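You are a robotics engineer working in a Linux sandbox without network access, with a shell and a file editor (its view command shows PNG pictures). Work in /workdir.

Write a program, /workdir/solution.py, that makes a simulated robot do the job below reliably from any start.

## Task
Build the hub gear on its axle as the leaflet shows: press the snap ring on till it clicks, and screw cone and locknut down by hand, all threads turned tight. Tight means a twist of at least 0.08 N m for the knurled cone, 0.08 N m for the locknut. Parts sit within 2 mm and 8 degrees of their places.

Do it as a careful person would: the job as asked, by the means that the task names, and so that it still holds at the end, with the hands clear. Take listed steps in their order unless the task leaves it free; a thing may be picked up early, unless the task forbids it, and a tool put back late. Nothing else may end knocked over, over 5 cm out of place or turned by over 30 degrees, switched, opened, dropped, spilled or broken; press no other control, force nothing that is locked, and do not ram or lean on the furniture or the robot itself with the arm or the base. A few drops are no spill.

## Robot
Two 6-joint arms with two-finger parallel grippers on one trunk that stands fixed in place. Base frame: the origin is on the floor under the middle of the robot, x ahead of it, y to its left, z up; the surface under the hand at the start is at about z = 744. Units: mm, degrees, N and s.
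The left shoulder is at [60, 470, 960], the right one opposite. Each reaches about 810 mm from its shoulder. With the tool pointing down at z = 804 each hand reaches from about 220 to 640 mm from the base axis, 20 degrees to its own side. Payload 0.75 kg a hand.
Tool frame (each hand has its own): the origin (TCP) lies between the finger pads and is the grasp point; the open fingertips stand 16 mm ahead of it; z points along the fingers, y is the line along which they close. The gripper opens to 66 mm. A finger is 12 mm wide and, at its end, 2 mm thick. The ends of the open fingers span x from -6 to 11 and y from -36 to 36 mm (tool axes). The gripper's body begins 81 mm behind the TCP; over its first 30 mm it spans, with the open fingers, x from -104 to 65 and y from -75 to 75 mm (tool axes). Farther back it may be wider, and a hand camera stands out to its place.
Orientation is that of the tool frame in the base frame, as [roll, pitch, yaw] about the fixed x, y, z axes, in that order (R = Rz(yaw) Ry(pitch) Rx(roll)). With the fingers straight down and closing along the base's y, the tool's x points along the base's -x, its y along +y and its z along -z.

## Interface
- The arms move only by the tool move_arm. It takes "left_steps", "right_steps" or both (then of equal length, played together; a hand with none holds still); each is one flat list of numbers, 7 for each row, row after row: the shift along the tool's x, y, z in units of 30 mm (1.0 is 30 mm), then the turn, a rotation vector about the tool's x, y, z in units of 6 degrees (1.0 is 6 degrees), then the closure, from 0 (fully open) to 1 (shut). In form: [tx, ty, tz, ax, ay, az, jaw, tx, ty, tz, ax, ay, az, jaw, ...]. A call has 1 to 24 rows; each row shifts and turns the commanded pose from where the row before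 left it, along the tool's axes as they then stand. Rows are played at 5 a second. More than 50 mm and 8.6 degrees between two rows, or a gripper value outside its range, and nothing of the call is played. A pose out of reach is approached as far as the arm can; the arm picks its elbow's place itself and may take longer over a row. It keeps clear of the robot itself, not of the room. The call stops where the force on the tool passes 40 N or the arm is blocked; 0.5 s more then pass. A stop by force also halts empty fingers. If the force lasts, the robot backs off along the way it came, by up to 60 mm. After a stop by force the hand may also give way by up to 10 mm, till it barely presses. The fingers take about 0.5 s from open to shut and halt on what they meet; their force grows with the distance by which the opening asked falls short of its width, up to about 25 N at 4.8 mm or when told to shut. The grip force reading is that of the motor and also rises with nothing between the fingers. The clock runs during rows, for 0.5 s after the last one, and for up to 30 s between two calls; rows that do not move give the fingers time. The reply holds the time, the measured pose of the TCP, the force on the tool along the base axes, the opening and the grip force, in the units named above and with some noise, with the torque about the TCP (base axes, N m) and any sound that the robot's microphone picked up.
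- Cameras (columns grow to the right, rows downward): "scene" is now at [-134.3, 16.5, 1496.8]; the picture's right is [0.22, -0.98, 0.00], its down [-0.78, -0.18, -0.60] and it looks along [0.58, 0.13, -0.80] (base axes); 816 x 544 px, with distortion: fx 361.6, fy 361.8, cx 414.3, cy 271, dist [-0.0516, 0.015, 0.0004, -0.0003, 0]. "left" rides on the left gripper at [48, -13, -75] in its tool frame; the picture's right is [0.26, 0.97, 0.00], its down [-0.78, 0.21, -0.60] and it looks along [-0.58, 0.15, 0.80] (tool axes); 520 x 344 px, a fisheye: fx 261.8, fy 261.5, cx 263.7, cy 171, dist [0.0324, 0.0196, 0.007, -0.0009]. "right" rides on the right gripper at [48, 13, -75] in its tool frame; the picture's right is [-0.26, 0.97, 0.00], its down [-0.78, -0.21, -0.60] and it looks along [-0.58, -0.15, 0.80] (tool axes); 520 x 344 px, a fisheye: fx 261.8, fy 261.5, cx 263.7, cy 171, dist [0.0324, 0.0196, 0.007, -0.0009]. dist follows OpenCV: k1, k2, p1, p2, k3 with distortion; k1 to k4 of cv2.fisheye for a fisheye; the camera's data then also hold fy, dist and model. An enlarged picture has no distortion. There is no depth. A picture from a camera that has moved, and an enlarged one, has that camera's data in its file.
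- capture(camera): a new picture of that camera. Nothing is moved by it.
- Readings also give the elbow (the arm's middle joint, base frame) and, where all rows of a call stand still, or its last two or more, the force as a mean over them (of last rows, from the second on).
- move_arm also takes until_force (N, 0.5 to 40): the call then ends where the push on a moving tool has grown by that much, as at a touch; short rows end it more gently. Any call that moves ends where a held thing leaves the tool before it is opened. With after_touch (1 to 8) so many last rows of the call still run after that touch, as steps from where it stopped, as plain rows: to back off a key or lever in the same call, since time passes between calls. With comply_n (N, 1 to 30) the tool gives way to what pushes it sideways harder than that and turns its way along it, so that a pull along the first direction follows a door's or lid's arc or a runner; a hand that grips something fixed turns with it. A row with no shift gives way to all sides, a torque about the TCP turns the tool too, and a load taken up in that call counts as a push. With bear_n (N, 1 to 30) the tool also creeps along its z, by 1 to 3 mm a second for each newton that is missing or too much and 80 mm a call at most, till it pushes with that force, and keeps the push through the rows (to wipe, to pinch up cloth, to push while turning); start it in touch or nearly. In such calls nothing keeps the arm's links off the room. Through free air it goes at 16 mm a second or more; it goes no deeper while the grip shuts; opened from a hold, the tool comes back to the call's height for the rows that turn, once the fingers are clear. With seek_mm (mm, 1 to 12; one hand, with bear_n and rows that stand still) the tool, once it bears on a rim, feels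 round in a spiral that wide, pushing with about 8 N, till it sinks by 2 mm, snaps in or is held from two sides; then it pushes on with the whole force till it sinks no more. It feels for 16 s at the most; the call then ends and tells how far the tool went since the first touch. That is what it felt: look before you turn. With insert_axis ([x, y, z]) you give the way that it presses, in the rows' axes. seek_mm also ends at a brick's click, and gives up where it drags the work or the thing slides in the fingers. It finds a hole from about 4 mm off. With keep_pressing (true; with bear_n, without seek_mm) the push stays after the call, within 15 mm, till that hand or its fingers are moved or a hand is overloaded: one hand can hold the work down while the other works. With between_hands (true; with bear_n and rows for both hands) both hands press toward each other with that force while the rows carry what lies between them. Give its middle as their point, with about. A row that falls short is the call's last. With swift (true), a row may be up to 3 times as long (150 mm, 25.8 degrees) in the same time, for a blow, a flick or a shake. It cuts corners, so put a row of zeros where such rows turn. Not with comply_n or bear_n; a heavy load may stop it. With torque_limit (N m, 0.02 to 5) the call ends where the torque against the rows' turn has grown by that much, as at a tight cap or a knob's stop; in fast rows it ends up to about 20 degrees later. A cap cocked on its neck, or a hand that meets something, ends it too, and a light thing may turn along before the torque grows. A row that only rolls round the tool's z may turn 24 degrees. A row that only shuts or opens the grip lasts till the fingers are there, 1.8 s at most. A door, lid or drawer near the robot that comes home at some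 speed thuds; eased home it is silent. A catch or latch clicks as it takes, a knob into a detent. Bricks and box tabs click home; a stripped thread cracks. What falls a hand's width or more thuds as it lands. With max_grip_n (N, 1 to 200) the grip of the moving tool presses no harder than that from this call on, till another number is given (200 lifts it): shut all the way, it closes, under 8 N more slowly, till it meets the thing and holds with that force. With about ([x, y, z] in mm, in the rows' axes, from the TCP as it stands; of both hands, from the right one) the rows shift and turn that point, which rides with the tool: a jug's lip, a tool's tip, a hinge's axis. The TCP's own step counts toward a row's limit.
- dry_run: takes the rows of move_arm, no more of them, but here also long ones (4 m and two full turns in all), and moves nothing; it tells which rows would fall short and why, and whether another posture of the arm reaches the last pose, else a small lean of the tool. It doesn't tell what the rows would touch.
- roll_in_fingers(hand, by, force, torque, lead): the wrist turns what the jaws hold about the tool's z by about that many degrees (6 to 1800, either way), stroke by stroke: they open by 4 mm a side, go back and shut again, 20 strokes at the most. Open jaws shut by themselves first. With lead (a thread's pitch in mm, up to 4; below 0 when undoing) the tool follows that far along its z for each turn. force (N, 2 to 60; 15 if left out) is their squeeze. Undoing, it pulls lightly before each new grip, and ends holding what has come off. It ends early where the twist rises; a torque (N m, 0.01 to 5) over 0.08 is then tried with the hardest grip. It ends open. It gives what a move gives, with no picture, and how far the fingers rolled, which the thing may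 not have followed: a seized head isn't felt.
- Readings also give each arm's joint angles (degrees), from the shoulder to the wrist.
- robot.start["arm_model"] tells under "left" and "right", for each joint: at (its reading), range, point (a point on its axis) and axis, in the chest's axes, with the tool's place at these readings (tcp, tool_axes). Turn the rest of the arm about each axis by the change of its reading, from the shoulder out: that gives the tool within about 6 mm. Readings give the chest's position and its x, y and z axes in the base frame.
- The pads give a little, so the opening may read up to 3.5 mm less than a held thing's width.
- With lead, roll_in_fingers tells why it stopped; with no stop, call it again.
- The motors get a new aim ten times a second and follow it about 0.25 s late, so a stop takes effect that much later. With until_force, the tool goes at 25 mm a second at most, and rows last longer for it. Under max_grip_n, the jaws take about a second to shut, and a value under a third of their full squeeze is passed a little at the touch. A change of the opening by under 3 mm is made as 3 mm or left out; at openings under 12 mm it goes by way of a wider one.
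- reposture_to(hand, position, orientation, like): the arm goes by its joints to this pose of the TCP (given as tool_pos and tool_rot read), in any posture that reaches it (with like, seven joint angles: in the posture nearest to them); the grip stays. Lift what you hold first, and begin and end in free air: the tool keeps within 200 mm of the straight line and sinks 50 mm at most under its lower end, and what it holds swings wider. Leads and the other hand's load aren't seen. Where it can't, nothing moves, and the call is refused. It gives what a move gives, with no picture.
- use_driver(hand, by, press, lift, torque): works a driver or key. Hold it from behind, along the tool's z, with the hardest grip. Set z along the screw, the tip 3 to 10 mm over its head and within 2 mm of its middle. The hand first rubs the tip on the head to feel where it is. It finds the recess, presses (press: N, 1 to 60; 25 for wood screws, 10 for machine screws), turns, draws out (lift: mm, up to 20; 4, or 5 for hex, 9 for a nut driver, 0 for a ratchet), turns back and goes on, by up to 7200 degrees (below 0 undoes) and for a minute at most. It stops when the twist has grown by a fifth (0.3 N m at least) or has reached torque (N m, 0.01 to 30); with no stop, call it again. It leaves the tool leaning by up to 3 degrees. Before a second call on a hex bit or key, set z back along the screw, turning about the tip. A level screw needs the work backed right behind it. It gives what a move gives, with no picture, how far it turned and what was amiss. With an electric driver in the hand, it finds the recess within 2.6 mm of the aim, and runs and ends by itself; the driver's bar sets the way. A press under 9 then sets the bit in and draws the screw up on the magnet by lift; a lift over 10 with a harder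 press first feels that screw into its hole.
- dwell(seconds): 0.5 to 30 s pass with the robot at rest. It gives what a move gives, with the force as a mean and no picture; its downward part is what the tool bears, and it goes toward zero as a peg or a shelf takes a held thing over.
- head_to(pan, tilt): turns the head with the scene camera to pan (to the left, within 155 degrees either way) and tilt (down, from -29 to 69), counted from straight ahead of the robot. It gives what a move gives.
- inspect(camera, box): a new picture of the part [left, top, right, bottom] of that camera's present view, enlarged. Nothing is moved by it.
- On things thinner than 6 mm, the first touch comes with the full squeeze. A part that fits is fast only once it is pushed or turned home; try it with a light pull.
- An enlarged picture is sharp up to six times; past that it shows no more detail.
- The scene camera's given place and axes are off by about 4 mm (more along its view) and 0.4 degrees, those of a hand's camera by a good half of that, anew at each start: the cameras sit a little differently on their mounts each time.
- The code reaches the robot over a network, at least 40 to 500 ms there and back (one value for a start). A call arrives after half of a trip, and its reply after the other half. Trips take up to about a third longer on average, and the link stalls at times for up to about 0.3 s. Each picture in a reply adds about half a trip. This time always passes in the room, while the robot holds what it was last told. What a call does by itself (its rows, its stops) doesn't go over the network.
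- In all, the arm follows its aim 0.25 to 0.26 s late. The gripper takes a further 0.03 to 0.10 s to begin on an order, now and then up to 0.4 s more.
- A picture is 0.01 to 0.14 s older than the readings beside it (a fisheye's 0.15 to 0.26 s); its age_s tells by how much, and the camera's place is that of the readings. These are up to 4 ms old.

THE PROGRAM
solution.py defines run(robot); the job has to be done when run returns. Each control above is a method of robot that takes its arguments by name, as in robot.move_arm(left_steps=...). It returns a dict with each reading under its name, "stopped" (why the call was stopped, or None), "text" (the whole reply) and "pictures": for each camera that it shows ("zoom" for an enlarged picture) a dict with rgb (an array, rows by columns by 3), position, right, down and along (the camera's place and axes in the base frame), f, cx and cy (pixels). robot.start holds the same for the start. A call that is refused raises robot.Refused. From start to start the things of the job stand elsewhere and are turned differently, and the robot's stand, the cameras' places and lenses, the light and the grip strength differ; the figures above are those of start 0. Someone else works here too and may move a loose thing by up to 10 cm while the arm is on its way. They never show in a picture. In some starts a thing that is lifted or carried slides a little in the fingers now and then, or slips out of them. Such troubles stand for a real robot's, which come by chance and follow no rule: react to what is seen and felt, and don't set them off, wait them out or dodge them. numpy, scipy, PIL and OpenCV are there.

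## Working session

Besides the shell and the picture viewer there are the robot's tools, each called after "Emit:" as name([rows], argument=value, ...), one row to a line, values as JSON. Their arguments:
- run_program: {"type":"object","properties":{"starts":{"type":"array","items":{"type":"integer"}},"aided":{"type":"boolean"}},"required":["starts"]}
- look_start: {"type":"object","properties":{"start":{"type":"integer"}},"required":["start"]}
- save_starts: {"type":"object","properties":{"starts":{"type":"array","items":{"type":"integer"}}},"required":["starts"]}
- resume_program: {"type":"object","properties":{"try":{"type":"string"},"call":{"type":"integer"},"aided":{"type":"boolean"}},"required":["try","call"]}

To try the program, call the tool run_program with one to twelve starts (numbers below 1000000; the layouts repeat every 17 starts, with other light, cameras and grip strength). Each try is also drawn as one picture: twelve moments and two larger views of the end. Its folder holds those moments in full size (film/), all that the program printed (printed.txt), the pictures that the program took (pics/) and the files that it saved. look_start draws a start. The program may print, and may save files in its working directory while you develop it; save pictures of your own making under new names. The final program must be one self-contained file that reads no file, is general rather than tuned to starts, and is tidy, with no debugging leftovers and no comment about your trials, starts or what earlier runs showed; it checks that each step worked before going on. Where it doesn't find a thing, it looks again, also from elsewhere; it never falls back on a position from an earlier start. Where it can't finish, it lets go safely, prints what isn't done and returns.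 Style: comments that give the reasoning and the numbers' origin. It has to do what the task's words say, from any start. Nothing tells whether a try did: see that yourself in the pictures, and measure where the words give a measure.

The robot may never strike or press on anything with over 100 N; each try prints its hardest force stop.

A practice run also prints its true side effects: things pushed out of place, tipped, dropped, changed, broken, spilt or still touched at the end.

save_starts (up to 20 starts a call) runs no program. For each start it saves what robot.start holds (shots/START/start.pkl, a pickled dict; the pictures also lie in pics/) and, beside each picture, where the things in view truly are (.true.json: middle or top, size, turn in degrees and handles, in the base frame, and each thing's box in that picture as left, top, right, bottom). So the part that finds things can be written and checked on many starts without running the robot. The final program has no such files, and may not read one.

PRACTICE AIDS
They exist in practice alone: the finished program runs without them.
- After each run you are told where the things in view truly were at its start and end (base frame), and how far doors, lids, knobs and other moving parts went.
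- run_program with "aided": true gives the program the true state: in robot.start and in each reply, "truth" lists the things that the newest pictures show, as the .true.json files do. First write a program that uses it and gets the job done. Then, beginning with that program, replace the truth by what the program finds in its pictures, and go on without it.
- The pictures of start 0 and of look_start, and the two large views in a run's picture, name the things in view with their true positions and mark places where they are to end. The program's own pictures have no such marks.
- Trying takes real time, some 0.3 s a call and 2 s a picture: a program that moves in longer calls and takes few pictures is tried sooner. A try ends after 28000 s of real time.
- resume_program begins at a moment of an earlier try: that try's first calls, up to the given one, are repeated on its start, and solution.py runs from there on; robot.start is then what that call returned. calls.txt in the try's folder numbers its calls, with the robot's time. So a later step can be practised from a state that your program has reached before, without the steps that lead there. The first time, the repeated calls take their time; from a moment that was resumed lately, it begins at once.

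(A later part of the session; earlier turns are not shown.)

```bash
cd /workdir; cat src/40_arm.py src/50_calibration.py
```

```text
# ---------------------------------------------------------------------------------------------
# The arms. Link lengths and joint ranges are those of robot.start["arm_model"]. Joints are
# counted waist, shoulder, elbow, forearm roll, wrist pitch, wrist roll, as for the right arm.
# ---------------------------------------------------------------------------------------------

UPPER_ARM, FOREARM, HAND, CRANK = 305.85, 300.0, 199.8, 11.228
SHOULDERS = {"left": np.array([60.0, 470.0, 960.0]), "right": np.array([60.0, -470.0, 960.0])}
OPENING = 66.0
RUN_UP = 27.0  # a fine approach begins so far over its goal
# By how much each joint trails its aim, whichever way it moves; refined while the arm works.
FRICTION = np.array([0.2, 0.75, 0.4, 0.06, 0.06, 0.2])
STIFFNESS = np.array([50, 290, 250, 11, 42, 11])  # N m/rad, from how far the joints give under a push


def forward(side, q):
    fore = rot_z(q[0]) @ rot_y(q[1] + q[2])
    wrist = SHOULDERS[side] + rot_z(q[0]) @ rot_y(q[1] + CRANK)[:, 2] * UPPER_ARM + fore[:, 2] * FOREARM
    R = fore @ rot_z(q[3]) @ rot_y(q[4]) @ rot_z(q[5])
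    return pose(wrist + HAND * R[:, 2], R)


def joints(side, T):
    """The elbow-up joint angles for one tool pose or many; NaN where it is out of reach."""
    x, y, z = np.moveaxis(T[..., :3, 3] - HAND * T[..., :3, 2] - SHOULDERS[side], -1, 0)
    cosine = (x * x + y * y + z * z - UPPER_ARM ** 2 - FOREARM ** 2) / (2 * UPPER_ARM * FOREARM)
    bend, waist = np.arccos(np.where(np.abs(cosine) > 1, np.nan, cosine)), np.arctan2(y, x)
    upper = np.arctan2(np.hypot(x, y), z) - np.arctan2(FOREARM * np.sin(bend), UPPER_ARM + FOREARM * cosine)
    cw, sw, cp, sp = (f(a)[..., None] for a in (waist, upper + bend) for f in (np.cos, np.sin))
    out, across, up = cw * T[..., 0, :3] + sw * T[..., 1, :3], cw * T[..., 1, :3] - sw * T[..., 0, :3], T[..., 2, :3]
    down, along = cp * out - sp * up, sp * out + cp * up  # the tool's axes as the forearm sees them
    return np.stack([waist, upper - CRANK * DEG, bend + CRANK * DEG, np.arctan2(across[..., 2], down[..., 2]),
                     np.arccos(np.clip(along[..., 2], -1, 1)), np.arctan2(along[..., 1], -along[..., 0])], -1) / DEG


def room(q):
    """Degrees left to the nearest joint limit. The elbow stays bent, so that it can still correct,
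    and the wrist stays off its singular straight pose."""
    low, high = np.array([-170, -100, 22, -165, 15, -168]), np.array([170, 67, 170, 165, 120, 168])
    return np.nan_to_num(np.minimum(q - low, high - q).min(-1), nan=-1.0)


def loads(q):
    """The levers that gravity has on the shoulder, elbow and wrist pitch, each about 1 at most."""
    fore = rot_y(q[1] + q[2])
    hand = (fore @ rot_z(q[3]) @ rot_y(q[4]))
    wrist = hand[1, 1] * hand[0, 2] - hand[0, 1] * hand[1, 2]
    elbow = fore[0, 2] + 0.25 * hand[0, 2]
    return np.array([0, 0.6 * math.sin((q[1] + CRANK) * DEG) + 0.4 * elbow, elbow,
                     fore[1, 2] * hand[0, 2] - fore[0, 2] * hand[1, 2], wrist, 0])


def to_pixels(picture, points):
    """Where points, given in the camera's own axes, fall in its plain picture."""
    x, y, z = np.asarray(points, float).T
    k = picture["dist"]
    if picture.get("model") == "fisheye":
        t = np.arctan2(np.hypot(x, y), z)
        stretch = t * (1 + k[0] * t ** 2 + k[1] * t ** 4 + k[2] * t ** 6 + k[3] * t ** 8) / (np.hypot(x, y) + 1e-9)
    else:
        r2 = (x * x + y * y) / z ** 2
        stretch = (1 + k[0] * r2 + k[1] * r2 ** 2) / z
    return np.stack([picture["f"] * x * stretch + picture["cx"], picture["f"] * y * stretch + picture["cy"]], 1)


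def box_around(picture, camera, points, margin):
    """The box of the plain picture that holds these points with a margin (mm), or None."""
    local = apply(inverse(camera), np.atleast_2d(points))
    if local[:, 2].min() < 15:
        return None
    pixels = to_pixels(picture, np.vstack([local + margin * np.array(d) for d in
                                           ((1, 0, 0), (-1, 0, 0), (0, 1, 0), (0, -1, 0))]))
    size = np.array(picture["rgb"].shape[1::-1])
    low, high = np.clip(pixels.min(0), 0, size), np.clip(pixels.max(0), 0, size)
    return [int(round(v)) for v in (*low, *high)] if (high - low).min() > 10 else None


class Trouble(Exception):
    """A step did not work out."""


class Arm:
    """One arm. Its poses are true ones: the readings, corrected by the calibration. The joints are
    soft, so each aim is set ahead by the sag and the friction that the joint will trail by."""

    def __init__(self, robot, side):
        self.robot, self.side = robot, side
        self.lens = robot.start["pictures"][side]
        model = robot.start["arm_model"][side]
        start = pose(robot.start[side + "_tool_pos"], np.array(model["tool_axes"]).T)
        self.given_mount = inverse(start) @ camera_pose(self.lens)
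        self.errors = np.zeros(15)  # joint offsets (6), flex under gravity (3), camera mount (6)
        self.trail = np.stack([np.zeros(6), FRICTION], 1)
        self.doubt = np.tile(np.diag([0.2, 0.1]) ** 2, (6, 1, 1))
        self.opening = OPENING
        self.part = self.held = None  # what it holds, and that thing's pose in the tool frame
        self.rest_pose = pose([300, 0.92 * SHOULDERS[side][1], 1010], rot_y(180))
        self.read(robot.start)
        self.restart()

    def read(self, reply):
        self.reply = reply
        R = Rotation.from_euler("xyz", reply[self.side + "_tool_rot"], degrees=True).as_matrix()
        q = joints(self.side, pose(reply[self.side + "_tool_pos"], R))
        self.q = self.q if np.isnan(q).any() else q
        self.width = reply[self.side + "_gripper_width"]

    def bend(self, q, errors=None):
        errors = self.errors if errors is None else errors
        return errors[:6] + loads(q) * [0, errors[6], errors[7], errors[8], errors[8], 0]

    def mount(self, errors=None):
        errors = self.errors if errors is None else errors
        return self.given_mount @ pose(errors[9:12], rot(errors[12:15]))

    def true_pose(self, q, errors=None):
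        return forward(self.side, q + self.bend(q, errors))

    @property
    def tool(self):
        return self.true_pose(self.q)

    @property
    def camera(self):
        return self.tool @ self.mount()

    def fingers(self, grow):
        """The fingers as a hider. Their pads give, so on a part they stand wider than they read."""
        return fingers_shape(self.width + 1.3 * (self.part is not None)), self.tool, grow

    def hiders(self, grow):
        return [self.fingers(grow)] + ([] if self.part is None else [(self.part.kind.shape, self.tool @ self.held, 0.7)])

    def outline(self, width):
        """Points on the hand and on what it holds (tool frame)."""
        points = hand_points(width)
        return points if self.part is None else np.vstack([points, apply(self.held, self.part.kind.rims)])

    def readings_for(self, T):
        q = joints(self.side, T)
        return q - self.bend(q - self.bend(q))

    def sag(self, q):
        return loads(q) * [0, 1.5, 0.5, 0.0, 0.0, 0] + self.trail[:, 0]

    def learn(self, before):
        """A Kalman step on the sag and the friction of each joint that has just moved freely. The
        robot's own inverse kinematics scatters the joints by 0.05 to 0.2 degrees."""
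        miss = self.q - self.want
        for j, scatter in enumerate((0.05, 0.12, 0.2, 0.12, 0.2, 0.15)):
            moved = (self.q[j] - before[j]) * self.way[j]
            if moved > 0.4:
                h = np.array([1.0, -self.way[j]])
                P = self.doubt[j] + np.diag([0.01 + 0.002 * min(moved, 20), 0.003]) ** 2
                gain = P @ h / (h @ P @ h + scatter ** 2)
                self.trail[j] += gain * np.clip(miss[j], -0.6, 0.6)
                self.doubt[j] = P - np.outer(gain, h @ P)

    def rates(self, q, point):
        """By how many mm a point of the tool moves for a degree of each joint."""
        here = apply(self.true_pose(q), point)
        return np.stack([apply(self.true_pose(q + 0.1 * e), point) - here for e in np.eye(6)], 1) / 0.1

    def send(self, aims, opening=None, rest=0, **options):
        """Run the motors' aim through these poses, then rest for so many rows."""
        self.opening = self.opening if opening is None else opening
        rows = []
        for aim in aims:
            whole = pose_step(aim, self.aim)
            for left in range(int(max(norm(whole[:3]) / 49, norm(whole[3:]) / 8.4)) + 1, 0, -1):
                # The robot rounds each row to 0.1 mm and 0.01 degrees; so is it here, to keep count.
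                step = pose_step(inverse(self.aim) @ aim, np.eye(4)) / left
                shift, turn = step[:3].round(1), step[3:].round(2)
                rows.append([*(shift / 30), *(turn / 6)])
                self.aim = self.aim @ pose(shift, rot(turn))
        rows += [[0.0] * 6] * rest
        closure = float(np.clip(1 - self.opening / OPENING, 0, 1))
        for k in range(0, len(rows), 24):
            steps = [float(v) for row in rows[k:k + 24] for v in (*row, closure)]
            self.read(self.robot.move_arm(**{self.side + "_steps": steps}, **options))
            if self.reply["stopped"]:
                print('STOPPED', self.reply["stopped"], self.reply["text"][:300])  #dbg
                self.restart()
                raise Trouble(f"the {self.side} arm was stopped: {self.reply['stopped']}")

    def lead(self, q):
        """The aim that brings the joints from where they were last wanted to these readings."""
        # A waist that is to stay gets no lead, or it would creep on.
        moving = np.abs(q - self.want) > [0.06, 0.01, 0.01, 0.01, 0.01, 0.01]
        self.way, self.want = np.where(moving, np.sign(q - self.want), self.way * [0, 1, 1, 1, 1, 1]), q
        return forward(self.side, q - self.sag(q) + self.trail[:, 1] * self.way)

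    def restart(self):
        """After a move that the robot led itself, its aim is only roughly known."""
        self.want, self.way = self.q, np.zeros(6)
        self.aim = forward(self.side, self.q - self.sag(self.q))

    def room(self, T):
        return room(joints(self.side, T))

    @property
    def wanted(self):
        return self.true_pose(self.want)

    def line(self, goal, start=None, step=30.0):
        """Joint readings along a straight line."""
        start = self.wanted if start is None else start
        way = pose_step(goal, start)
        count = int(max(norm(way[:3]) / step, norm(way[3:]) / 6)) + 1
        return [self.readings_for(stepped(start, way * (k + 1) / count)) for k in range(count)]

    def go(self, path, opening=None, rest=1):
        """Move through a list of joint readings, one a row."""
        if np.isnan(path).any():
            raise Trouble("a pose is out of reach")
        before = self.q
        self.send([self.lead(q) for q in path], opening, rest)
        self.learn(before)

    def jump(self, T):
        """Go by the joints to a pose in free air. This also makes the aim exactly known again."""
        self.aim = self.lead(self.readings_for(T))
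        rpy = Rotation.from_matrix(self.aim[:3, :3]).as_euler("xyz", degrees=True)
        self.read(self.robot.reposture_to(hand=self.side, position=self.aim[:3, 3].tolist(), orientation=rpy.tolist()))

    def rise(self, height, rest=1):
        self.go(self.line(shifted(self.wanted, height * UP), step=8), rest=rest)

    def shift(self, way):
        self.send([shifted(self.aim, way)])
        self.want = self.q

    def slants(self, goal):
        """Lines over a goal, nearly upright, each with how poorly the arm follows it. A joint that
        stops sticks in its friction and no longer answers to corrections, so the waist has to keep
        turning, and the elbow about as fast as the shoulder."""
        q = self.readings_for(goal)
        out, across = polar(1, q[0]), polar(1, q[0] + 90)
        per_out, per_up = (q - self.readings_for(shifted(goal, -e)) for e in (out, UP))
        best = np.clip(-(per_up[2] - 0.9 * per_up[1]) / (per_out[2] - 0.9 * per_out[1]), -0.22, 0.22)
        lines = [(UP + share * best * out + side * across, 8 * (1 - share) * abs(best) + 8 * (0.14 - abs(side)))
                 for share in (1, 0.5, 0) for side in (0.14, -0.14, 0.07, -0.07)]
        return [(line, cost + 100 * (self.room(shifted(goal, RUN_UP * line)) < -0.9)) for line, cost in lines]

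    def approach(self, goal, point, line, beyond=0.0):
        """Bring a point of the tool down a line to where it is in the goal pose, to about 0.3 mm.
        Each new orientation lands the hand up to a mm off, so the last steps are plain shifts, long
        enough to keep the joints sliding. About 0.7 of a miss carries over to the next step."""
        target = apply(goal, point)
        for redo in range(3):
            top = shifted(goal, RUN_UP * line)
            if norm(apply(self.wanted, point) - apply(top, point)) > 1:
                self.go(self.line(top, step=10.0), rest=0)
            self.go([self.readings_for(shifted(goal, 18 * line))])
            mended = np.zeros(3)
            trace = []  #dbg
            axes = np.array([polar(1, self.q[0]), polar(1, self.q[0] + 90), UP])  #dbg
            for height, lower in ((18, 12), (12, 6), (6, -beyond)):
                miss = apply(self.tool, point) - target - height * line
                trace.append((axes @ miss).round(1))  #dbg
                if height == 6 and norm(miss[:2]) > 1.2 and redo < 2:
                    break
                step = np.clip(0.75 * miss - 0.1 * mended * [1, 1, 0], -4, 4)
                mended += step
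                self.shift((max(lower, 0) - height) * line + min(lower, 0) * UP - step)
            else:
                print('    approach', *trace, (axes @ (apply(self.tool, point) - target + beyond * UP)).round(1), 'elbow', round(self.q[2]), axes @ line)  #dbg
                return
            print('    redo', *trace)  #dbg

    def look(self, points, margin):
        """An enlarged picture of what lies around these points, or None if they are out of view. The
        place that comes with a picture differs from the arm's readings by up to a mm. The moves go by
        the readings, so the picture must too, and by fresh ones, since the joints creep."""
        self.send([], rest=1)
        box = box_around(self.lens, self.camera, points, margin)
        if box is None:
            return None
        picture = self.robot.inspect(camera=self.side, box=box)["pictures"]["zoom"]
        return View(picture, self.camera)
# ---------------------------------------------------------------------------------------------
# Calibration. The hands lie degrees from where they are read. Views of the axle stand from several
# postures give each arm's joint offsets; a view of its own fingers gives the camera's mount.
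# ---------------------------------------------------------------------------------------------

TABLE = 744.0
# The spreads that the robot's description gives for offsets, flex and camera mount.
ERROR_SPREAD = np.array([2, 2, 2, 4, 3, 5, 0.5, 0.5, 0.4, 2.5, 2.5, 2.5, 0.3, 0.3, 0.3])


def hand_rotation(bearing, tilt, roll=0.0, sideways=0.0):
    """Fingers down, then swung by tilt toward the bearing. With no roll the camera trails."""
    return rot_z(bearing) @ rot([sideways, 0, 0]) @ rot_y(180 - tilt) @ rot_z(roll)


def viewpoint(arm, R, point, distance):
    """The tool pose from which the camera sees a point between the fingertips, so far away."""
    eye = arm.mount()[:3, 3]
    return pose(point - R @ (eye + distance * unit(PADS - eye)), R)


class Calibration:
    """Both arms' errors and the axle's pose, fitted to all that the hand cameras have seen."""

    def __init__(self, arms, axle):
        self.arms, self.axle, self.first_guess = arms, axle, axle
        self.stands, self.fingers = [], []

    def solve(self):
        middle = pose([0, 0, 50])

        def split(x):
            return {arm: x[15 * k:15 * k + 15] for k, arm in enumerate(self.arms)}, pose(x[30:33], rot_z(x[33]))

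        def misfit(x):
            errors, axle = split(x)
            parts = [e / ERROR_SPREAD for e in errors.values()]
            parts.append(pose_step(axle, self.first_guess)[[0, 1, 2, 5]] / [6, 6, 1, 1])
            for arm, q, seen in self.stands:
                T = arm.true_pose(q, errors[arm]) @ arm.mount(errors[arm]) @ seen
                parts.append(pose_step(T @ middle, axle @ middle) / [0.25, 0.25, 0.25, 0.12, 0.12, 0.12])
            for arm, seen in self.fingers:
                T = arm.mount(errors[arm]) @ seen
                parts.append(pose_step(T @ pose(PADS), pose(PADS)) / [0.25, 0.25, 0.25, 0.5, 0.5, 0.5])
            return np.concatenate(parts)

        start = np.concatenate([arm.errors for arm in self.arms] + [self.axle[:3, 3], [yaw_of(self.axle)]])
        result = least_squares(misfit, start, loss="soft_l1", f_scale=2.0, max_nfev=25)
        errors, self.axle = split(result.x)
        for arm in self.arms:
            arm.errors = errors[arm]
        self.left = misfit(result.x)[34:]  #dbg

    def see_fingers(self, arm):
        shape = fingers_shape(arm.width)
        view = arm.look(apply(arm.tool, [[3, -38, 16], [3, 38, 16], [0, -38, -12], [0, 38, -12]]), 8)
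        guesses = [shifted(arm.tool, depth * view.camera[:3, 2]) for depth in (-6, -4, -2, 0, 2, 4, 6)]
        _, T = slide(view, shape, guesses, 8, shrink=3)
        fit = refine([(view, ())], shape, T, spread(3, 0.3, 0.3), arm.tool, reaches=(10, 8, 5, 3, 2, 2))
        show('fingers', view, [(shape, fit.T)], f'{fit.share:.2f}')  #dbg
        if fit.share > 0.55:
            self.fingers.append((arm, inverse(view.camera) @ fit.T))
        return fit.share > 0.55

    def see_stand(self, arm):
        known = sum(a is arm for a, _, _ in self.stands)
        doubt = (40, 20, 12)[min(known, 2)]
        corners = [[x, y, 0] for x, y in rectangle(32, 32)] + [[0, 0, AXLE_TOP]]
        view = arm.look(apply(self.axle, corners), doubt * 0.7)
        if view is None:
            return False
        hiders = [arm.fingers(2.0)]
        eye, middle = view.camera[:3, 3], apply(self.axle, [0, 0, 20])
        line = unit(middle - eye)
        guesses = [turned(shifted(self.axle, depth * line), angle * line, eye)
                   for depth in ((-14, -7, 0, 7, 14) if known < 2 else (-5, 0, 5))
                   for angle in ((-9, -6, -3, 0, 3, 6, 9) if known < 2 else (-2, 0, 2))]
        _, T = slide(view, AXLE, guesses, doubt, tags=[PLATE], shrink=3)
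        T = refine([(view, hiders)], AXLE, T, spread(20, 4, 4), tags=[PLATE], reaches=(10, 8, 6, 4, 3)).T
        fit = refine([(view, hiders)], AXLE, T, spread(20, 4, 4), reaches=(8, 6, 4, 3, 2, 2))
        show('stand', view, [(AXLE, fit.T, hiders)], f'{fit.share:.2f}')  #dbg
        good = fit.share > 0.45 and fit.count > 100
        if good:
            self.stands.append((arm, arm.q, inverse(view.camera) @ fit.T))
        return good

    def viewpoints(self, arm):
        """Postures that differ much in all three wrist joints, since these carry the largest errors."""
        point = apply(self.axle, [0, 0, 55])
        bearing = heading(point - SHOULDERS[arm.side])
        for tilt, roll, sideways in ((10, 0, 0), (0, 60, 0), (22, 35, 20), (30, 0, 0), (22, -35, -20), (0, -60, 0),
                                     (-8, 0, 0), (15, -30, 20), (15, 30, -20)):
            for more in range(0, 50, 5):
                T = viewpoint(arm, hand_rotation(bearing, tilt + more, roll, sideways), point, 230 + more)
                T[2, 3] = max(T[2, 3], TABLE + AXLE_TOP + 50)
                if arm.room(T) > 3:
                    yield T
                    break
```

```bash
cd /workdir; cat src/55_finding.py src/60_bench.py src/70_survey.py
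```

```text
# ---------------------------------------------------------------------------------------------
# Finding things. Colour says where a thing might be; its edges decide whether it is there.
# ---------------------------------------------------------------------------------------------

# Log ratios red/green and green/blue, and log brightness, all relative to the mat, so that the
# light and the camera's cast drop out: mean and spread, measured on the kit.
TONES = {"mat": ((0, 0, -0.15), (0.06, 0.09, 0.35)), "steel": ((-0.2, -0.26, 0.3), (0.07, 0.09, 0.35)),
         "black": ((-0.19, -0.29, -1.1), (0.13, 0.17, 0.4)), "blue": ((-0.6, -0.65, -0.4), (0.2, 0.2, 0.5)),
         "brass": ((0, 0.6, 0), (0.12, 0.3, 0.45)), "bronze": ((0.35, 0.55, -0.25), (0.14, 0.3, 0.4))}


def level_grid(frame, xs, ys, z, step):
    x, y = np.meshgrid(np.arange(*xs, step), np.arange(*ys, step), indexing="ij")
    return apply(frame, np.stack([x, y, 0 * x + z], -1))


def tone_maps(view, axle):
    """For each tone, how likely each pixel of a wide view is to have it."""
    pixels = view.project(level_grid(axle, *MAT, 0, 4).reshape(-1, 3))
    pixels = pixels[view.inside(pixels)]
    if len(pixels) < 50:
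        return None
    rgb = cv2.GaussianBlur(view.rgb, (0, 0), 1.0) + 6
    colours = view.sample(pixels, rgb)
    brown = colours[(colours[:, 0] > 1.1 * colours[:, 1]) & (colours[:, 1] > 1.15 * colours[:, 2])]
    if len(brown) < 50:
        return None
    d = np.log(rgb / np.median(brown, 0))
    features = np.dstack([d[..., 0] - d[..., 1], d[..., 1] - d[..., 2], d.mean(2)])
    likes = {name: np.exp(-0.5 * (((features - mean) / scatter) ** 2).sum(2)).astype(np.float32)
             for name, (mean, scatter) in TONES.items()}
    total = sum(likes.values()) + 0.01
    return {name: like / total for name, like in likes.items()}


def find_axle(view):
    """The axle stand is the teal plate that has the bare axle on it and brown mat around it."""
    r, g, b = np.moveaxis(np.log(cv2.GaussianBlur(view.rgb, (0, 0), 1.5) + 6), 2, 0)
    _, _, stats, middles = cv2.connectedComponentsWithStats(((g - r > 0.2) & (b - r > 0.35)).astype(np.uint8))
    best = (0.45, None)
    for area, middle in zip(stats[1:, cv2.CC_STAT_AREA], middles[1:]):
        point = view.on_level(middle, TABLE)
        if not 600 < area / view.scale(point) ** 2 < 12000:
            continue
        around = view.project([point + polar(65, a) for a in range(0, 360, 10)])
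        red, green, _ = np.median(view.sample(around, view.rgb), 0)
        if red > 1.08 * green:
            _, T = slide(view, AXLE, [pose(point, rot_z(a)) for a in range(-40, 41, 4)], 25, shrink=1)
            T[:3, 3] = view.on_level(view.project(T[:3, 3]), TABLE)
            T = refine([(view, ())], AXLE, T, spread(10, 0.3, 4, 0.01), reaches=(3, 2, 2)).T
            score = agreement(view, AXLE, T)
            if score > best[0]:
                best = (score, pose(T[:3, 3], rot_z(yaw_of(T))))
    return best[1]


def resting_poses(kind, point, axle, doubt):
    """The ways in which a part can rest near a point: on the mat, on its peg, or leaning on a peg."""
    poses = [pose([point[0], point[1], axle[2, 3]])]
    for owner, x, y, radius, seat, _, _ in PEGS:
        peg = apply(axle, [x, y, 0])
        way = poses[0][:3, 3] - peg
        if owner is kind and norm(way) < doubt + 8 + 1.5 * seat:
            poses.append(pose(peg + seat * UP))
        if radius - doubt < norm(way) < radius + kind.radius + doubt and kind not in (PIN, PAWL_KIND):
            lean = min(math.atan2(seat, norm(way) - radius + kind.radius) / DEG, 25)
            poses.append(turned(poses[0], lean * np.cross(UP, unit(way)), poses[0][:3, 3] + kind.radius * unit(way)))
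    return poses


def can_rest(kind, T, axle):
    """A part that lies level is either centred on its peg or clear of all pegs."""
    on_peg, through_peg = False, False
    for owner, x, y, radius, seat, _, _ in PEGS:
        way = T[:3, 3] - apply(axle, [x, y, 0])
        on_peg |= owner is kind and norm(way[:2]) < 4
        through_peg |= norm(way[:2]) < radius + 0.4 * kind.radius
    return lean_of(T) > 4 or (on_peg if T[2, 3] > axle[2, 3] + 2.5 else not through_peg)


def yawed(kind, poses, step=1.5):
    """Each of the poses in so many yaws that the part's rim moves by about `step` mm between them."""
    count = max(4, round(kind.period * DEG * kind.radius / step)) if kind.period else 1
    return [T @ pose(rotation=rot_z(k * kind.period / count)) for T in poses for k in range(count)]


def twists(kind, T, span, step=0.6):
    """T in yaws up to a span to either side, the part's rim moving by `step` mm between them."""
    angle = step / kind.radius / DEG
    count = round(min(span, kind.period / 2) / angle)
    return [T @ pose(rotation=rot_z(k * angle)) for k in sorted(range(-count, count + 1), key=abs)]


def lock_on(view, shape, guesses, reach, hiders, prior, expected):
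    """The pose of a shape in a close-up and how well it agrees: first coarsely, then finely."""
    _, T = slide(view, shape, guesses, reach, hiders, shrink=max(2, round(view.scale(expected[:3, 3]) / 4)))
    T = refine([(view, hiders)], shape, T, prior, pose(expected[:3, 3], T[:3, :3]), reaches=(8, 6, 4, 3, 2, 2)).T
    return T, agreement(view, shape, T, hiders)


def ring_filter(inner, outer):
    """Responds with 1 to a ring of one tone whose hole and surroundings have other tones."""
    r = np.hypot(*np.mgrid[-1:1:(2 * int(outer + 6) + 1) * 1j, -1:1:(2 * int(outer + 6) + 1) * 1j]) * int(outer + 6)
    ring, rest = (r >= inner) & (r <= outer), ((r > outer + 2.5) & (r < outer + 6)) | (r < inner - 3)
    return (ring / ring.sum() - rest / rest.sum()).astype(np.float32)


def spot(view, axle, kinds, hiders=()):
    """Candidates for parts of these kinds in a wide view, as (merit, kind, pose)."""
    tones, found = tone_maps(view, axle), []
    if tones is None:
        return found
    shrink = max(1, round(view.scale(view.on_level(view.size / 2, TABLE)) / 2.5))
    for kind in kinds:
        inner, outer, z = kind.face
        grid = level_grid(axle, *(np.add(span, (-50, 50)) for span in MAT), z + 3, 1.0)
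        pixels = view.project(grid)
        # A glint can wash out a part's own tone; it is then at least unlike the mat.
        top = view.sample(pixels, np.maximum(tones[kind.tone], 0.4 * (1 - tones["mat"])))[..., 0] * view.inside(pixels, 0)
        response = cv2.filter2D(top, -1, ring_filter(inner, outer), borderType=cv2.BORDER_CONSTANT)
        response *= view.inside(pixels, 0.8 * outer * view.scale(axle[:3, 3]))
        for _ in range(12 if kind is PIN else kind.count + 3):
            cell = np.unravel_index(response.argmax(), response.shape)
            colour = float(response[cell])
            if colour < 0.2:
                break
            cv2.circle(response, (int(cell[1]), int(cell[0])), int(outer + 4), 0, -1)
            T = locate(view, kind, view.on_level(pixels[cell], axle[2, 3] + z), axle, hiders, 5, shrink)
            found.append((agreement(view, kind.shape, T, hiders) + 0.4 * colour, kind, T))
    return found


def locate(view, kind, point, axle, hiders, doubt, shrink):
    """The best pose of a part that rests within `doubt` mm of a point."""
    best = (-1.0, pose(point))
    for rest in resting_poses(kind, point, axle, doubt):
        _, T = slide(view, kind.shape, yawed(kind, [rest], 2.5), doubt, hiders, shrink=shrink)
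        _, T = slide(view, kind.shape, twists(kind, T, 1.3 / kind.radius / DEG), 1.5, hiders, shrink=shrink)
        T[:3, 3] = view.on_level(view.project(T[:3, 3]), rest[2, 3])
        flat = lean_of(rest) < 1
        T = refine([(view, hiders)], kind.shape, T, spread(3, 1 if flat else 4, 8, 0.5 if flat else 1),
                   reaches=np.array([3, 2, 1.5]) * shrink).T
        score = agreement(view, kind.shape, T, hiders) - 0.2 * (not can_rest(kind, T, axle))
        if score > best[0]:
            best = (score, T)
    return best[1]


# ---------------------------------------------------------------------------------------------
# The bench as it is known, and the choice of grips that keep the hand clear of all that is on it.
# ---------------------------------------------------------------------------------------------

TILTS = np.arange(-28, 45, 6)
PLATFORM = (180, 838)  # the front edge (x) and top (z) of the plate that the arms stand on
AXLE_POSTS = [(0, 0, 44, 5), (0, 0, 22.6, 24), (0, 0, 13.1, 25.5), (0, 0, 9.4, 44), (0, 0, 9.1, SUN_TOP),
              (0, 0, AXLE_RADIUS, AXLE_TOP)]


def hand_points(width):
    """Points on the outside of the hand at this opening (tool frame), from its outlines in pictures."""
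    points = []
    levels = np.array([(-74, -23, 23, 8, 28), (-48, -27, 33, 6.6, 28), (-30, -19, 23, 4.4, 24), (0, -9, 12.5, 1.2, 10),
                       (16.2, -2.3, 7.7, -0.4, 1.4)])
    for z in (16.2, 14, 11, 8, 4, 0, -5, -10, -16, -23, -30, -39, -48, -60, -72):
        x0, x1, inner, outer = (np.interp(z, levels[:, 0], levels[:, k]) for k in range(1, 5))
        for y in (inner, outer):
            points += [(x, side * (width / 2 + y), z) for x in np.linspace(x0, x1, int((x1 - x0) / 6) + 3) for side in (-1, 1)]
    for xs, ys, z in (((-22, 22), (-77, 77), -75), ((40, 65), (-24, 24), -65), ((65, 65), (-24, 24), -90),
                      ((-110, -45), (-25, 25), -90), ((-110, -110), (-25, 25), -130)):
        points += [(x, y, z) for x in np.arange(xs[0], xs[1] + 1, 11) for y in np.arange(ys[0], ys[1] + 1, 9.6)]
    return np.array(points)


def opening_for(width, gap=5.0):
    """Below 12 mm the jaws would go by way of a wider opening anyway."""
    return float(np.clip(width + 2 * gap, 14, OPENING))


def grip_pose(kind, grip, tilt):
    """The tool's pose in the part's frame. A tilted finger is put on with its lower corner."""
    bearing, _, point = grip
    R = hand_rotation(bearing, tilt)
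    return pose([*point, kind.tip] - R @ (PADS + [np.clip(tilt / 10, -2.5, 2.5), 0, 0]), R)


class Part:
    def __init__(self, kind):
        self.kind, self.T, self.seat = kind, None, None  # no pose while it is held or lost

    @property
    def built(self):
        return self.seat is not None


class Bench:
    def __init__(self, axle):
        self.axle = axle
        self.parts = [Part(kind) for kind in KINDS for _ in range(kind.count)]

    def known(self, but=None):
        return [p for p in self.parts if p.T is not None and p is not but]

    def family(self, part):
        """A part with all that is built onto it."""
        return [part] + [p for other in self.known() if other.built and other.seat.host is part for p in self.family(other)]

    def move(self, part, T):
        change = T @ inverse(part.T)
        for member in self.family(part):
            member.T = change @ member.T

    def hiders(self, view, point, radius, but=()):
        """The things that may stand between a camera and what lies within a radius of a point."""
        eye = view.camera[:3, 3]

        def near(middle, size):
            t = np.clip((middle - eye) @ (point - eye) / norm(point - eye) ** 2, 0, 1)
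            return norm(eye + t * (point - eye) - middle) < size + radius

        things = [(p.kind.shape, p.T, 0.3) for p in self.known()
                  if p not in but and near(p.T[:3, 3], p.kind.radius + p.kind.height)]
        return things + [(AXLE, self.axle, 0.3)] * bool(near(apply(self.axle, [0, 0, 50]), 75))

    def posts(self, but=None):
        rows = [(*apply(self.axle, [x, y, 0])[:2], r, self.axle[2, 3] + top) for x, y, r, top in AXLE_POSTS]
        for _, x, y, radius, seat, stub, top in PEGS:
            at = apply(self.axle, [x, y, 0])
            rows += [(*at[:2], radius, at[2] + seat), (*at[:2], stub, at[2] + top)]
        for p in self.known(but):
            slope = math.sin(lean_of(p.T) * DEG)
            for x, y, r, top in p.kind.posts:
                at = apply(p.T, [x, y, top / 2])
                rows.append((*at[:2], r + top / 2 * slope + 1.5 * (not p.built), at[2] + top / 2 + r * slope))
        return np.array(rows)

    def clearance(self, points, but=None):
        """For each set of points, its least distance from anything. Grazing a top does less harm than
        running into a side, and heights are known well, so a mm above a top counts as three."""
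        points = np.asarray(points, np.float32)
        local = (points - self.axle[:3, 3]) @ self.axle[:3, :3]
        x, y, z = np.moveaxis(local, -1, 0)
        least = 2 * z + 1
        least = np.minimum(least, (165 + 0.55 * z - x) / 1.15)  # the leaflets lean back by 30 degrees
        least = np.minimum(least, np.maximum(y - MAT[1][0] + 30, z - 25))  # the other kit, to the right
        least = np.minimum(least, np.maximum(points[..., 0] - PLATFORM[0], points[..., 2] - PLATFORM[1]))
        low, high = points.reshape(-1, 3).min(0) - 10, points.reshape(-1, 3).max(0) + 10
        for px, py, r, top in self.posts(but):
            if low[0] - r < px < high[0] + r and low[1] - r < py < high[1] + r and top > low[2]:
                near = points[..., 2] < top + 5
                p = points[near]
                least[near] = np.minimum(least[near], np.maximum(np.hypot(p[:, 0] - px, p[:, 1] - py) - r, 2 * (p[:, 2] - top) + 1))
        return least.min(-1)

    def grip_costs(self, arms, part, T, rise=40.0, lifts=(0,), gap=5.0, care=1.0):
        """How bad each (arm, grip, tilt) is for a part that stands at T, and by how much the part
        has to stay above T for it. The hand has to be able to rise straight up from there."""
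        kind = part.kind
        tools = T @ np.array([[grip_pose(kind, grip, tilt) for tilt in TILTS] for grip in kind.grips])
        risen = tools + pose([0, 0, rise]) - np.eye(4)
        rooms = np.array([np.minimum(arm.room(tools), arm.room(risen)) for arm in arms])
        cost, lift = np.full(tools.shape[:2], np.inf), np.zeros(tools.shape[:2])
        widths = np.array([grip[1] for grip in kind.grips])[:, None]
        for width in np.unique(widths):
            use = (rooms.max(0) > 0) & (widths == width)
            if not use.any():
                continue
            hand = np.vstack([hand_points(width), hand_points(opening_for(width, gap))[:140]])
            cloud = hand @ np.swapaxes(tools[use][:, :3, :3], 1, 2) + tools[use][:, None, :3, 3]
            for height in lifts:
                clear = self.clearance(cloud + height * UP, part)
                new = np.where(clear > 1, 5 / np.clip(clear, 1, 10) + 0.25 * height, np.inf)
                lift[use] = np.where(new < cost[use], height, lift[use])
                cost[use] = np.minimum(new, cost[use])
        # The axle should not stand between the camera and the part.
        sight, to_axle = (tools @ pose([48, 0, -75]))[..., :2, 3] - T[:2, 3], self.axle[:2, 3] - T[:2, 3]
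        along = np.clip((sight @ to_axle) / (sight ** 2).sum(-1), 0, 0.6)[..., None]
        hidden = (np.linalg.norm(along * sight - to_axle, axis=-1) < 11) & (norm(to_axle) > 11)
        # A stretched arm lands less precisely: to 0.3 mm at an elbow angle of 70, to 1 mm at 35.
        stretch = np.array([np.nan_to_num(75 - joints(arm.side, tools)[..., 2]).clip(0) / 30 for arm in arms])
        cost = cost + 8 / (np.clip(rooms, 0, 30) + 3) + ((TILTS - 2) / 30) ** 2 + care * (stretch ** 2 + hidden) / 2
        return np.where(rooms > 0, cost, np.inf), lift

    def free_spots(self, part):
        """Places on the mat where a part can be laid, each with the room around it."""
        spots = level_grid(self.axle, *(np.add(span, (1, -1) * np.array(part.kind.radius + 12)) for span in MAT), 0, 12)
        spots, posts = spots.reshape(-1, 3), self.posts(part)
        gaps = (np.linalg.norm(spots[:, None, :2] - posts[:, :2], axis=2) - posts[:, 2]).min(1) - part.kind.radius
        return [(spot, gap) for spot, gap in zip(spots, gaps) if gap > 8]


# ---------------------------------------------------------------------------------------------
# Moving about and keeping track of the parts.
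# ---------------------------------------------------------------------------------------------

CRUISE = TABLE + AXLE_TOP + 22  # nothing that the hand has or holds travels lower than this


class Cell:
    """The robot at the bench: it travels, looks, and knows where the parts are."""

    def __init__(self, robot):
        self.robot = robot
        self.arms = [Arm(robot, side) for side in SHOULDERS]
        self.bench = self.scene = self.scene_fix = None
        self.refuted = []  # (kind, place) where a close look found no such part

    def start(self):
        for arm in self.arms:
            arm.jump(arm.rest_pose)
        calibration = Calibration(self.arms, self.seek_axle())
        for arm in self.arms:
            self.bench = Bench(calibration.axle)
            seen = 0
            for k, T in enumerate(calibration.viewpoints(arm)):
                self.travel(arm, T, rest=4)
                if sum(a is arm for a, _ in calibration.fingers) < 1 + (k > 2):
                    calibration.see_fingers(arm)
                seen += calibration.see_stand(arm)
                calibration.solve()
                if seen == 7:
                    break
            if seen < 4:
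                raise Trouble(f"the {arm.side} hand's camera does not make out the axle stand")
            print(arm.side, arm.errors, calibration.axle[:3, 3], np.abs(calibration.left).max())  #dbg
            self.park(arm)
        self.bench = Bench(calibration.axle)
        self.survey()

    def face(self, point):
        way = point - self.robot.start["pictures"]["scene"]["position"]
        reply = self.robot.head_to(pan=heading(way), tilt=min(69, heading([norm(way[:2]), -way[2]])))
        self.scene = reply["pictures"].get("scene") or self.robot.capture(camera="scene")["pictures"]["scene"]
        self.scene_fix = np.eye(4)

    def scene_view(self, points):
        box = box_around(self.scene, self.scene_fix @ camera_pose(self.scene), points, 2)
        picture = self.robot.inspect(camera="scene", box=box)["pictures"]["zoom"]
        return View(picture, self.scene_fix @ camera_pose(picture))

    def seek_axle(self):
        """Look over all of the bench that the arms can reach, the middle first."""
        for y in (0, 300, -300):
            self.face(np.array([450, y, TABLE]))
            axle = find_axle(self.scene_view([[450 + a, y + b, TABLE] for a, b in rectangle(260, 310)]))
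            if axle is not None:
                self.face(axle[:3, 3])
                return axle
        raise Trouble("the axle stand was not found")

    def raised(self, arm, T, height=CRUISE):
        """The pose over T with all of the hand above a height. Where that is too far off, the hand
        leans outward."""
        points = arm.outline(OPENING)
        out = unit((T[:3, 3] - SHOULDERS[arm.side]) * [1, 1, 0])
        least = min(28, np.nan_to_num(joints(arm.side, T)[2], nan=28) - 0.1)
        for lean in range(0, 60, 2):
            high = turned(T, lean * np.cross(out, UP), apply(T, PADS))
            high = shifted(high, max(0, height - apply(high, points)[:, 2].min()) * UP)
            if joints(arm.side, high)[2] > least:
                return high
        raise Trouble("a pose is out of reach")

    def ascent(self, arm, T):
        """Joint readings from a pose up to cruising height."""
        lowest = apply(T, arm.outline(OPENING))[:, 2].min()
        heights = np.linspace(lowest, CRUISE, max(int((CRUISE - lowest) / 20), 0) + 2)
        return [arm.readings_for(self.raised(arm, T, height)) for height in heights]

    def travel(self, arm, goal, opening=None, rest=2):
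        """Up to cruising height, across by the joints, and straight down."""
        path, down = self.ascent(arm, arm.wanted)[1:], self.ascent(arm, goal)[::-1]
        start, end = path[-1], down[0]
        length = norm(arm.true_pose(start)[:3, 3] - arm.true_pose(end)[:3, 3])
        count = int(max((np.abs(end - start) / [4, 4, 4, 8, 8, 8]).max(), length / 35)) + 1
        across = [arm.readings_for(self.raised(arm, arm.true_pose(start + (end - start) * k / count)))
                  for k in range(count + 1)]
        # The arm cuts corners, so it pauses at both.
        arm.go(path + across + down, opening, rest)

    def park(self, arm):
        if norm(arm.tool[:3, 3] - arm.rest_pose[:3, 3]) > 30:
            self.travel(arm, arm.rest_pose, rest=0)

    def take(self, arm):
        """Clear the space for this arm."""
        for other in self.arms:
            if other is not arm:
                self.park(other)

    def note(self, found):
        """Give the best of the candidates to the parts whose places are not known. Pins and pawls come
        last, since a corner of a larger part can look like one."""
        for merit, kind, T in sorted(found, key=lambda f: (f[1] in (PIN, PAWL_KIND), -f[0])):
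            lost = [p for p in self.bench.parts if p.kind is kind and p.T is None]
            middle = apply(T, [0, 0, kind.height / 2])
            taken = any(norm((apply(p.T, [0, 0, p.kind.height / 2]) - middle)[:2]) < 0.8 * (p.kind.radius + kind.radius)
                        for p in self.bench.known())
            on_stand = np.abs(apply(inverse(self.bench.axle), middle)[:2]).max() < 32
            doubt = 0.15 * sum(k is kind and norm(place - T[:3, 3]) < 8 for k, place in self.refuted)
            if lost and merit - doubt > {PIN: 0.88, PLANET: 0.68}.get(kind, 0.82) and not taken and not on_stand:
                lost[0].T = T
                print(f'   found {kind.name} {merit:.2f}', apply(inverse(self.bench.axle), T[:3, 3]), round(yaw_of(T)), round(lean_of(T)))  #dbg

    def missing(self):
        return [kind for kind in KINDS if any(p.kind is kind and p.T is None for p in self.bench.parts)]

    def survey(self):
        """Find all loose parts anew: from the head, and with the hands where it sees not all."""
        bench = self.bench
        for arm in self.arms:
            self.park(arm)
        for part in bench.parts:
            part.T = part.T if part.built else None
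        standing = [(AXLE, bench.axle, 1)] + [(p.kind.shape, p.T, 1) for p in bench.known()]
        view = self.scene_view(apply(bench.axle, [[x, y, z] for x, y in rectangle(50, 50) for z in (0, 110)]))
        _, T = slide(view, AXLE, [bench.axle], 25, standing[1:], shrink=1)
        T = refine([(view, standing[1:])], AXLE, T, spread(8, 0.3, 0.6, 5), bench.axle, reaches=(3, 2, 2)).T
        self.scene_fix = bench.axle @ inverse(T) @ self.scene_fix
        found = []
        for x, y in rectangle(85, 105):
            view = self.scene_view(apply(bench.axle, [[x - 20 + a, y + b, 5] for a, b in rectangle(122, 142)]))
            found += spot(view, bench.axle, self.missing(), standing)
        self.note(found)
        for x, y in [(x, y) for x in (-150, -20, 100) for y in (0, 130, -130)]:
            if not self.missing():
                break
            point = apply(bench.axle, [x, y, 0])
            arm = min(self.arms, key=lambda a: norm(point - SHOULDERS[a.side]))
            self.take(arm)
            bearing = heading(point - SHOULDERS[arm.side])
            poses = (viewpoint(arm, hand_rotation(bearing, tilt), point, 250) for tilt in range(-20, 45, 5))
            self.travel(arm, next(T for T in poses if arm.room(T) > 2), OPENING)
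            view = arm.look([point + polar(105, a) for a in range(0, 360, 45)], 1)
            self.note(spot(view, bench.axle, self.missing(), standing + [arm.fingers(2)]))
            show('search', view, [(p.kind.shape, p.T) for p in bench.known()])  #dbg
        print('   missing', [k.name for k in self.missing()])  #dbg
```

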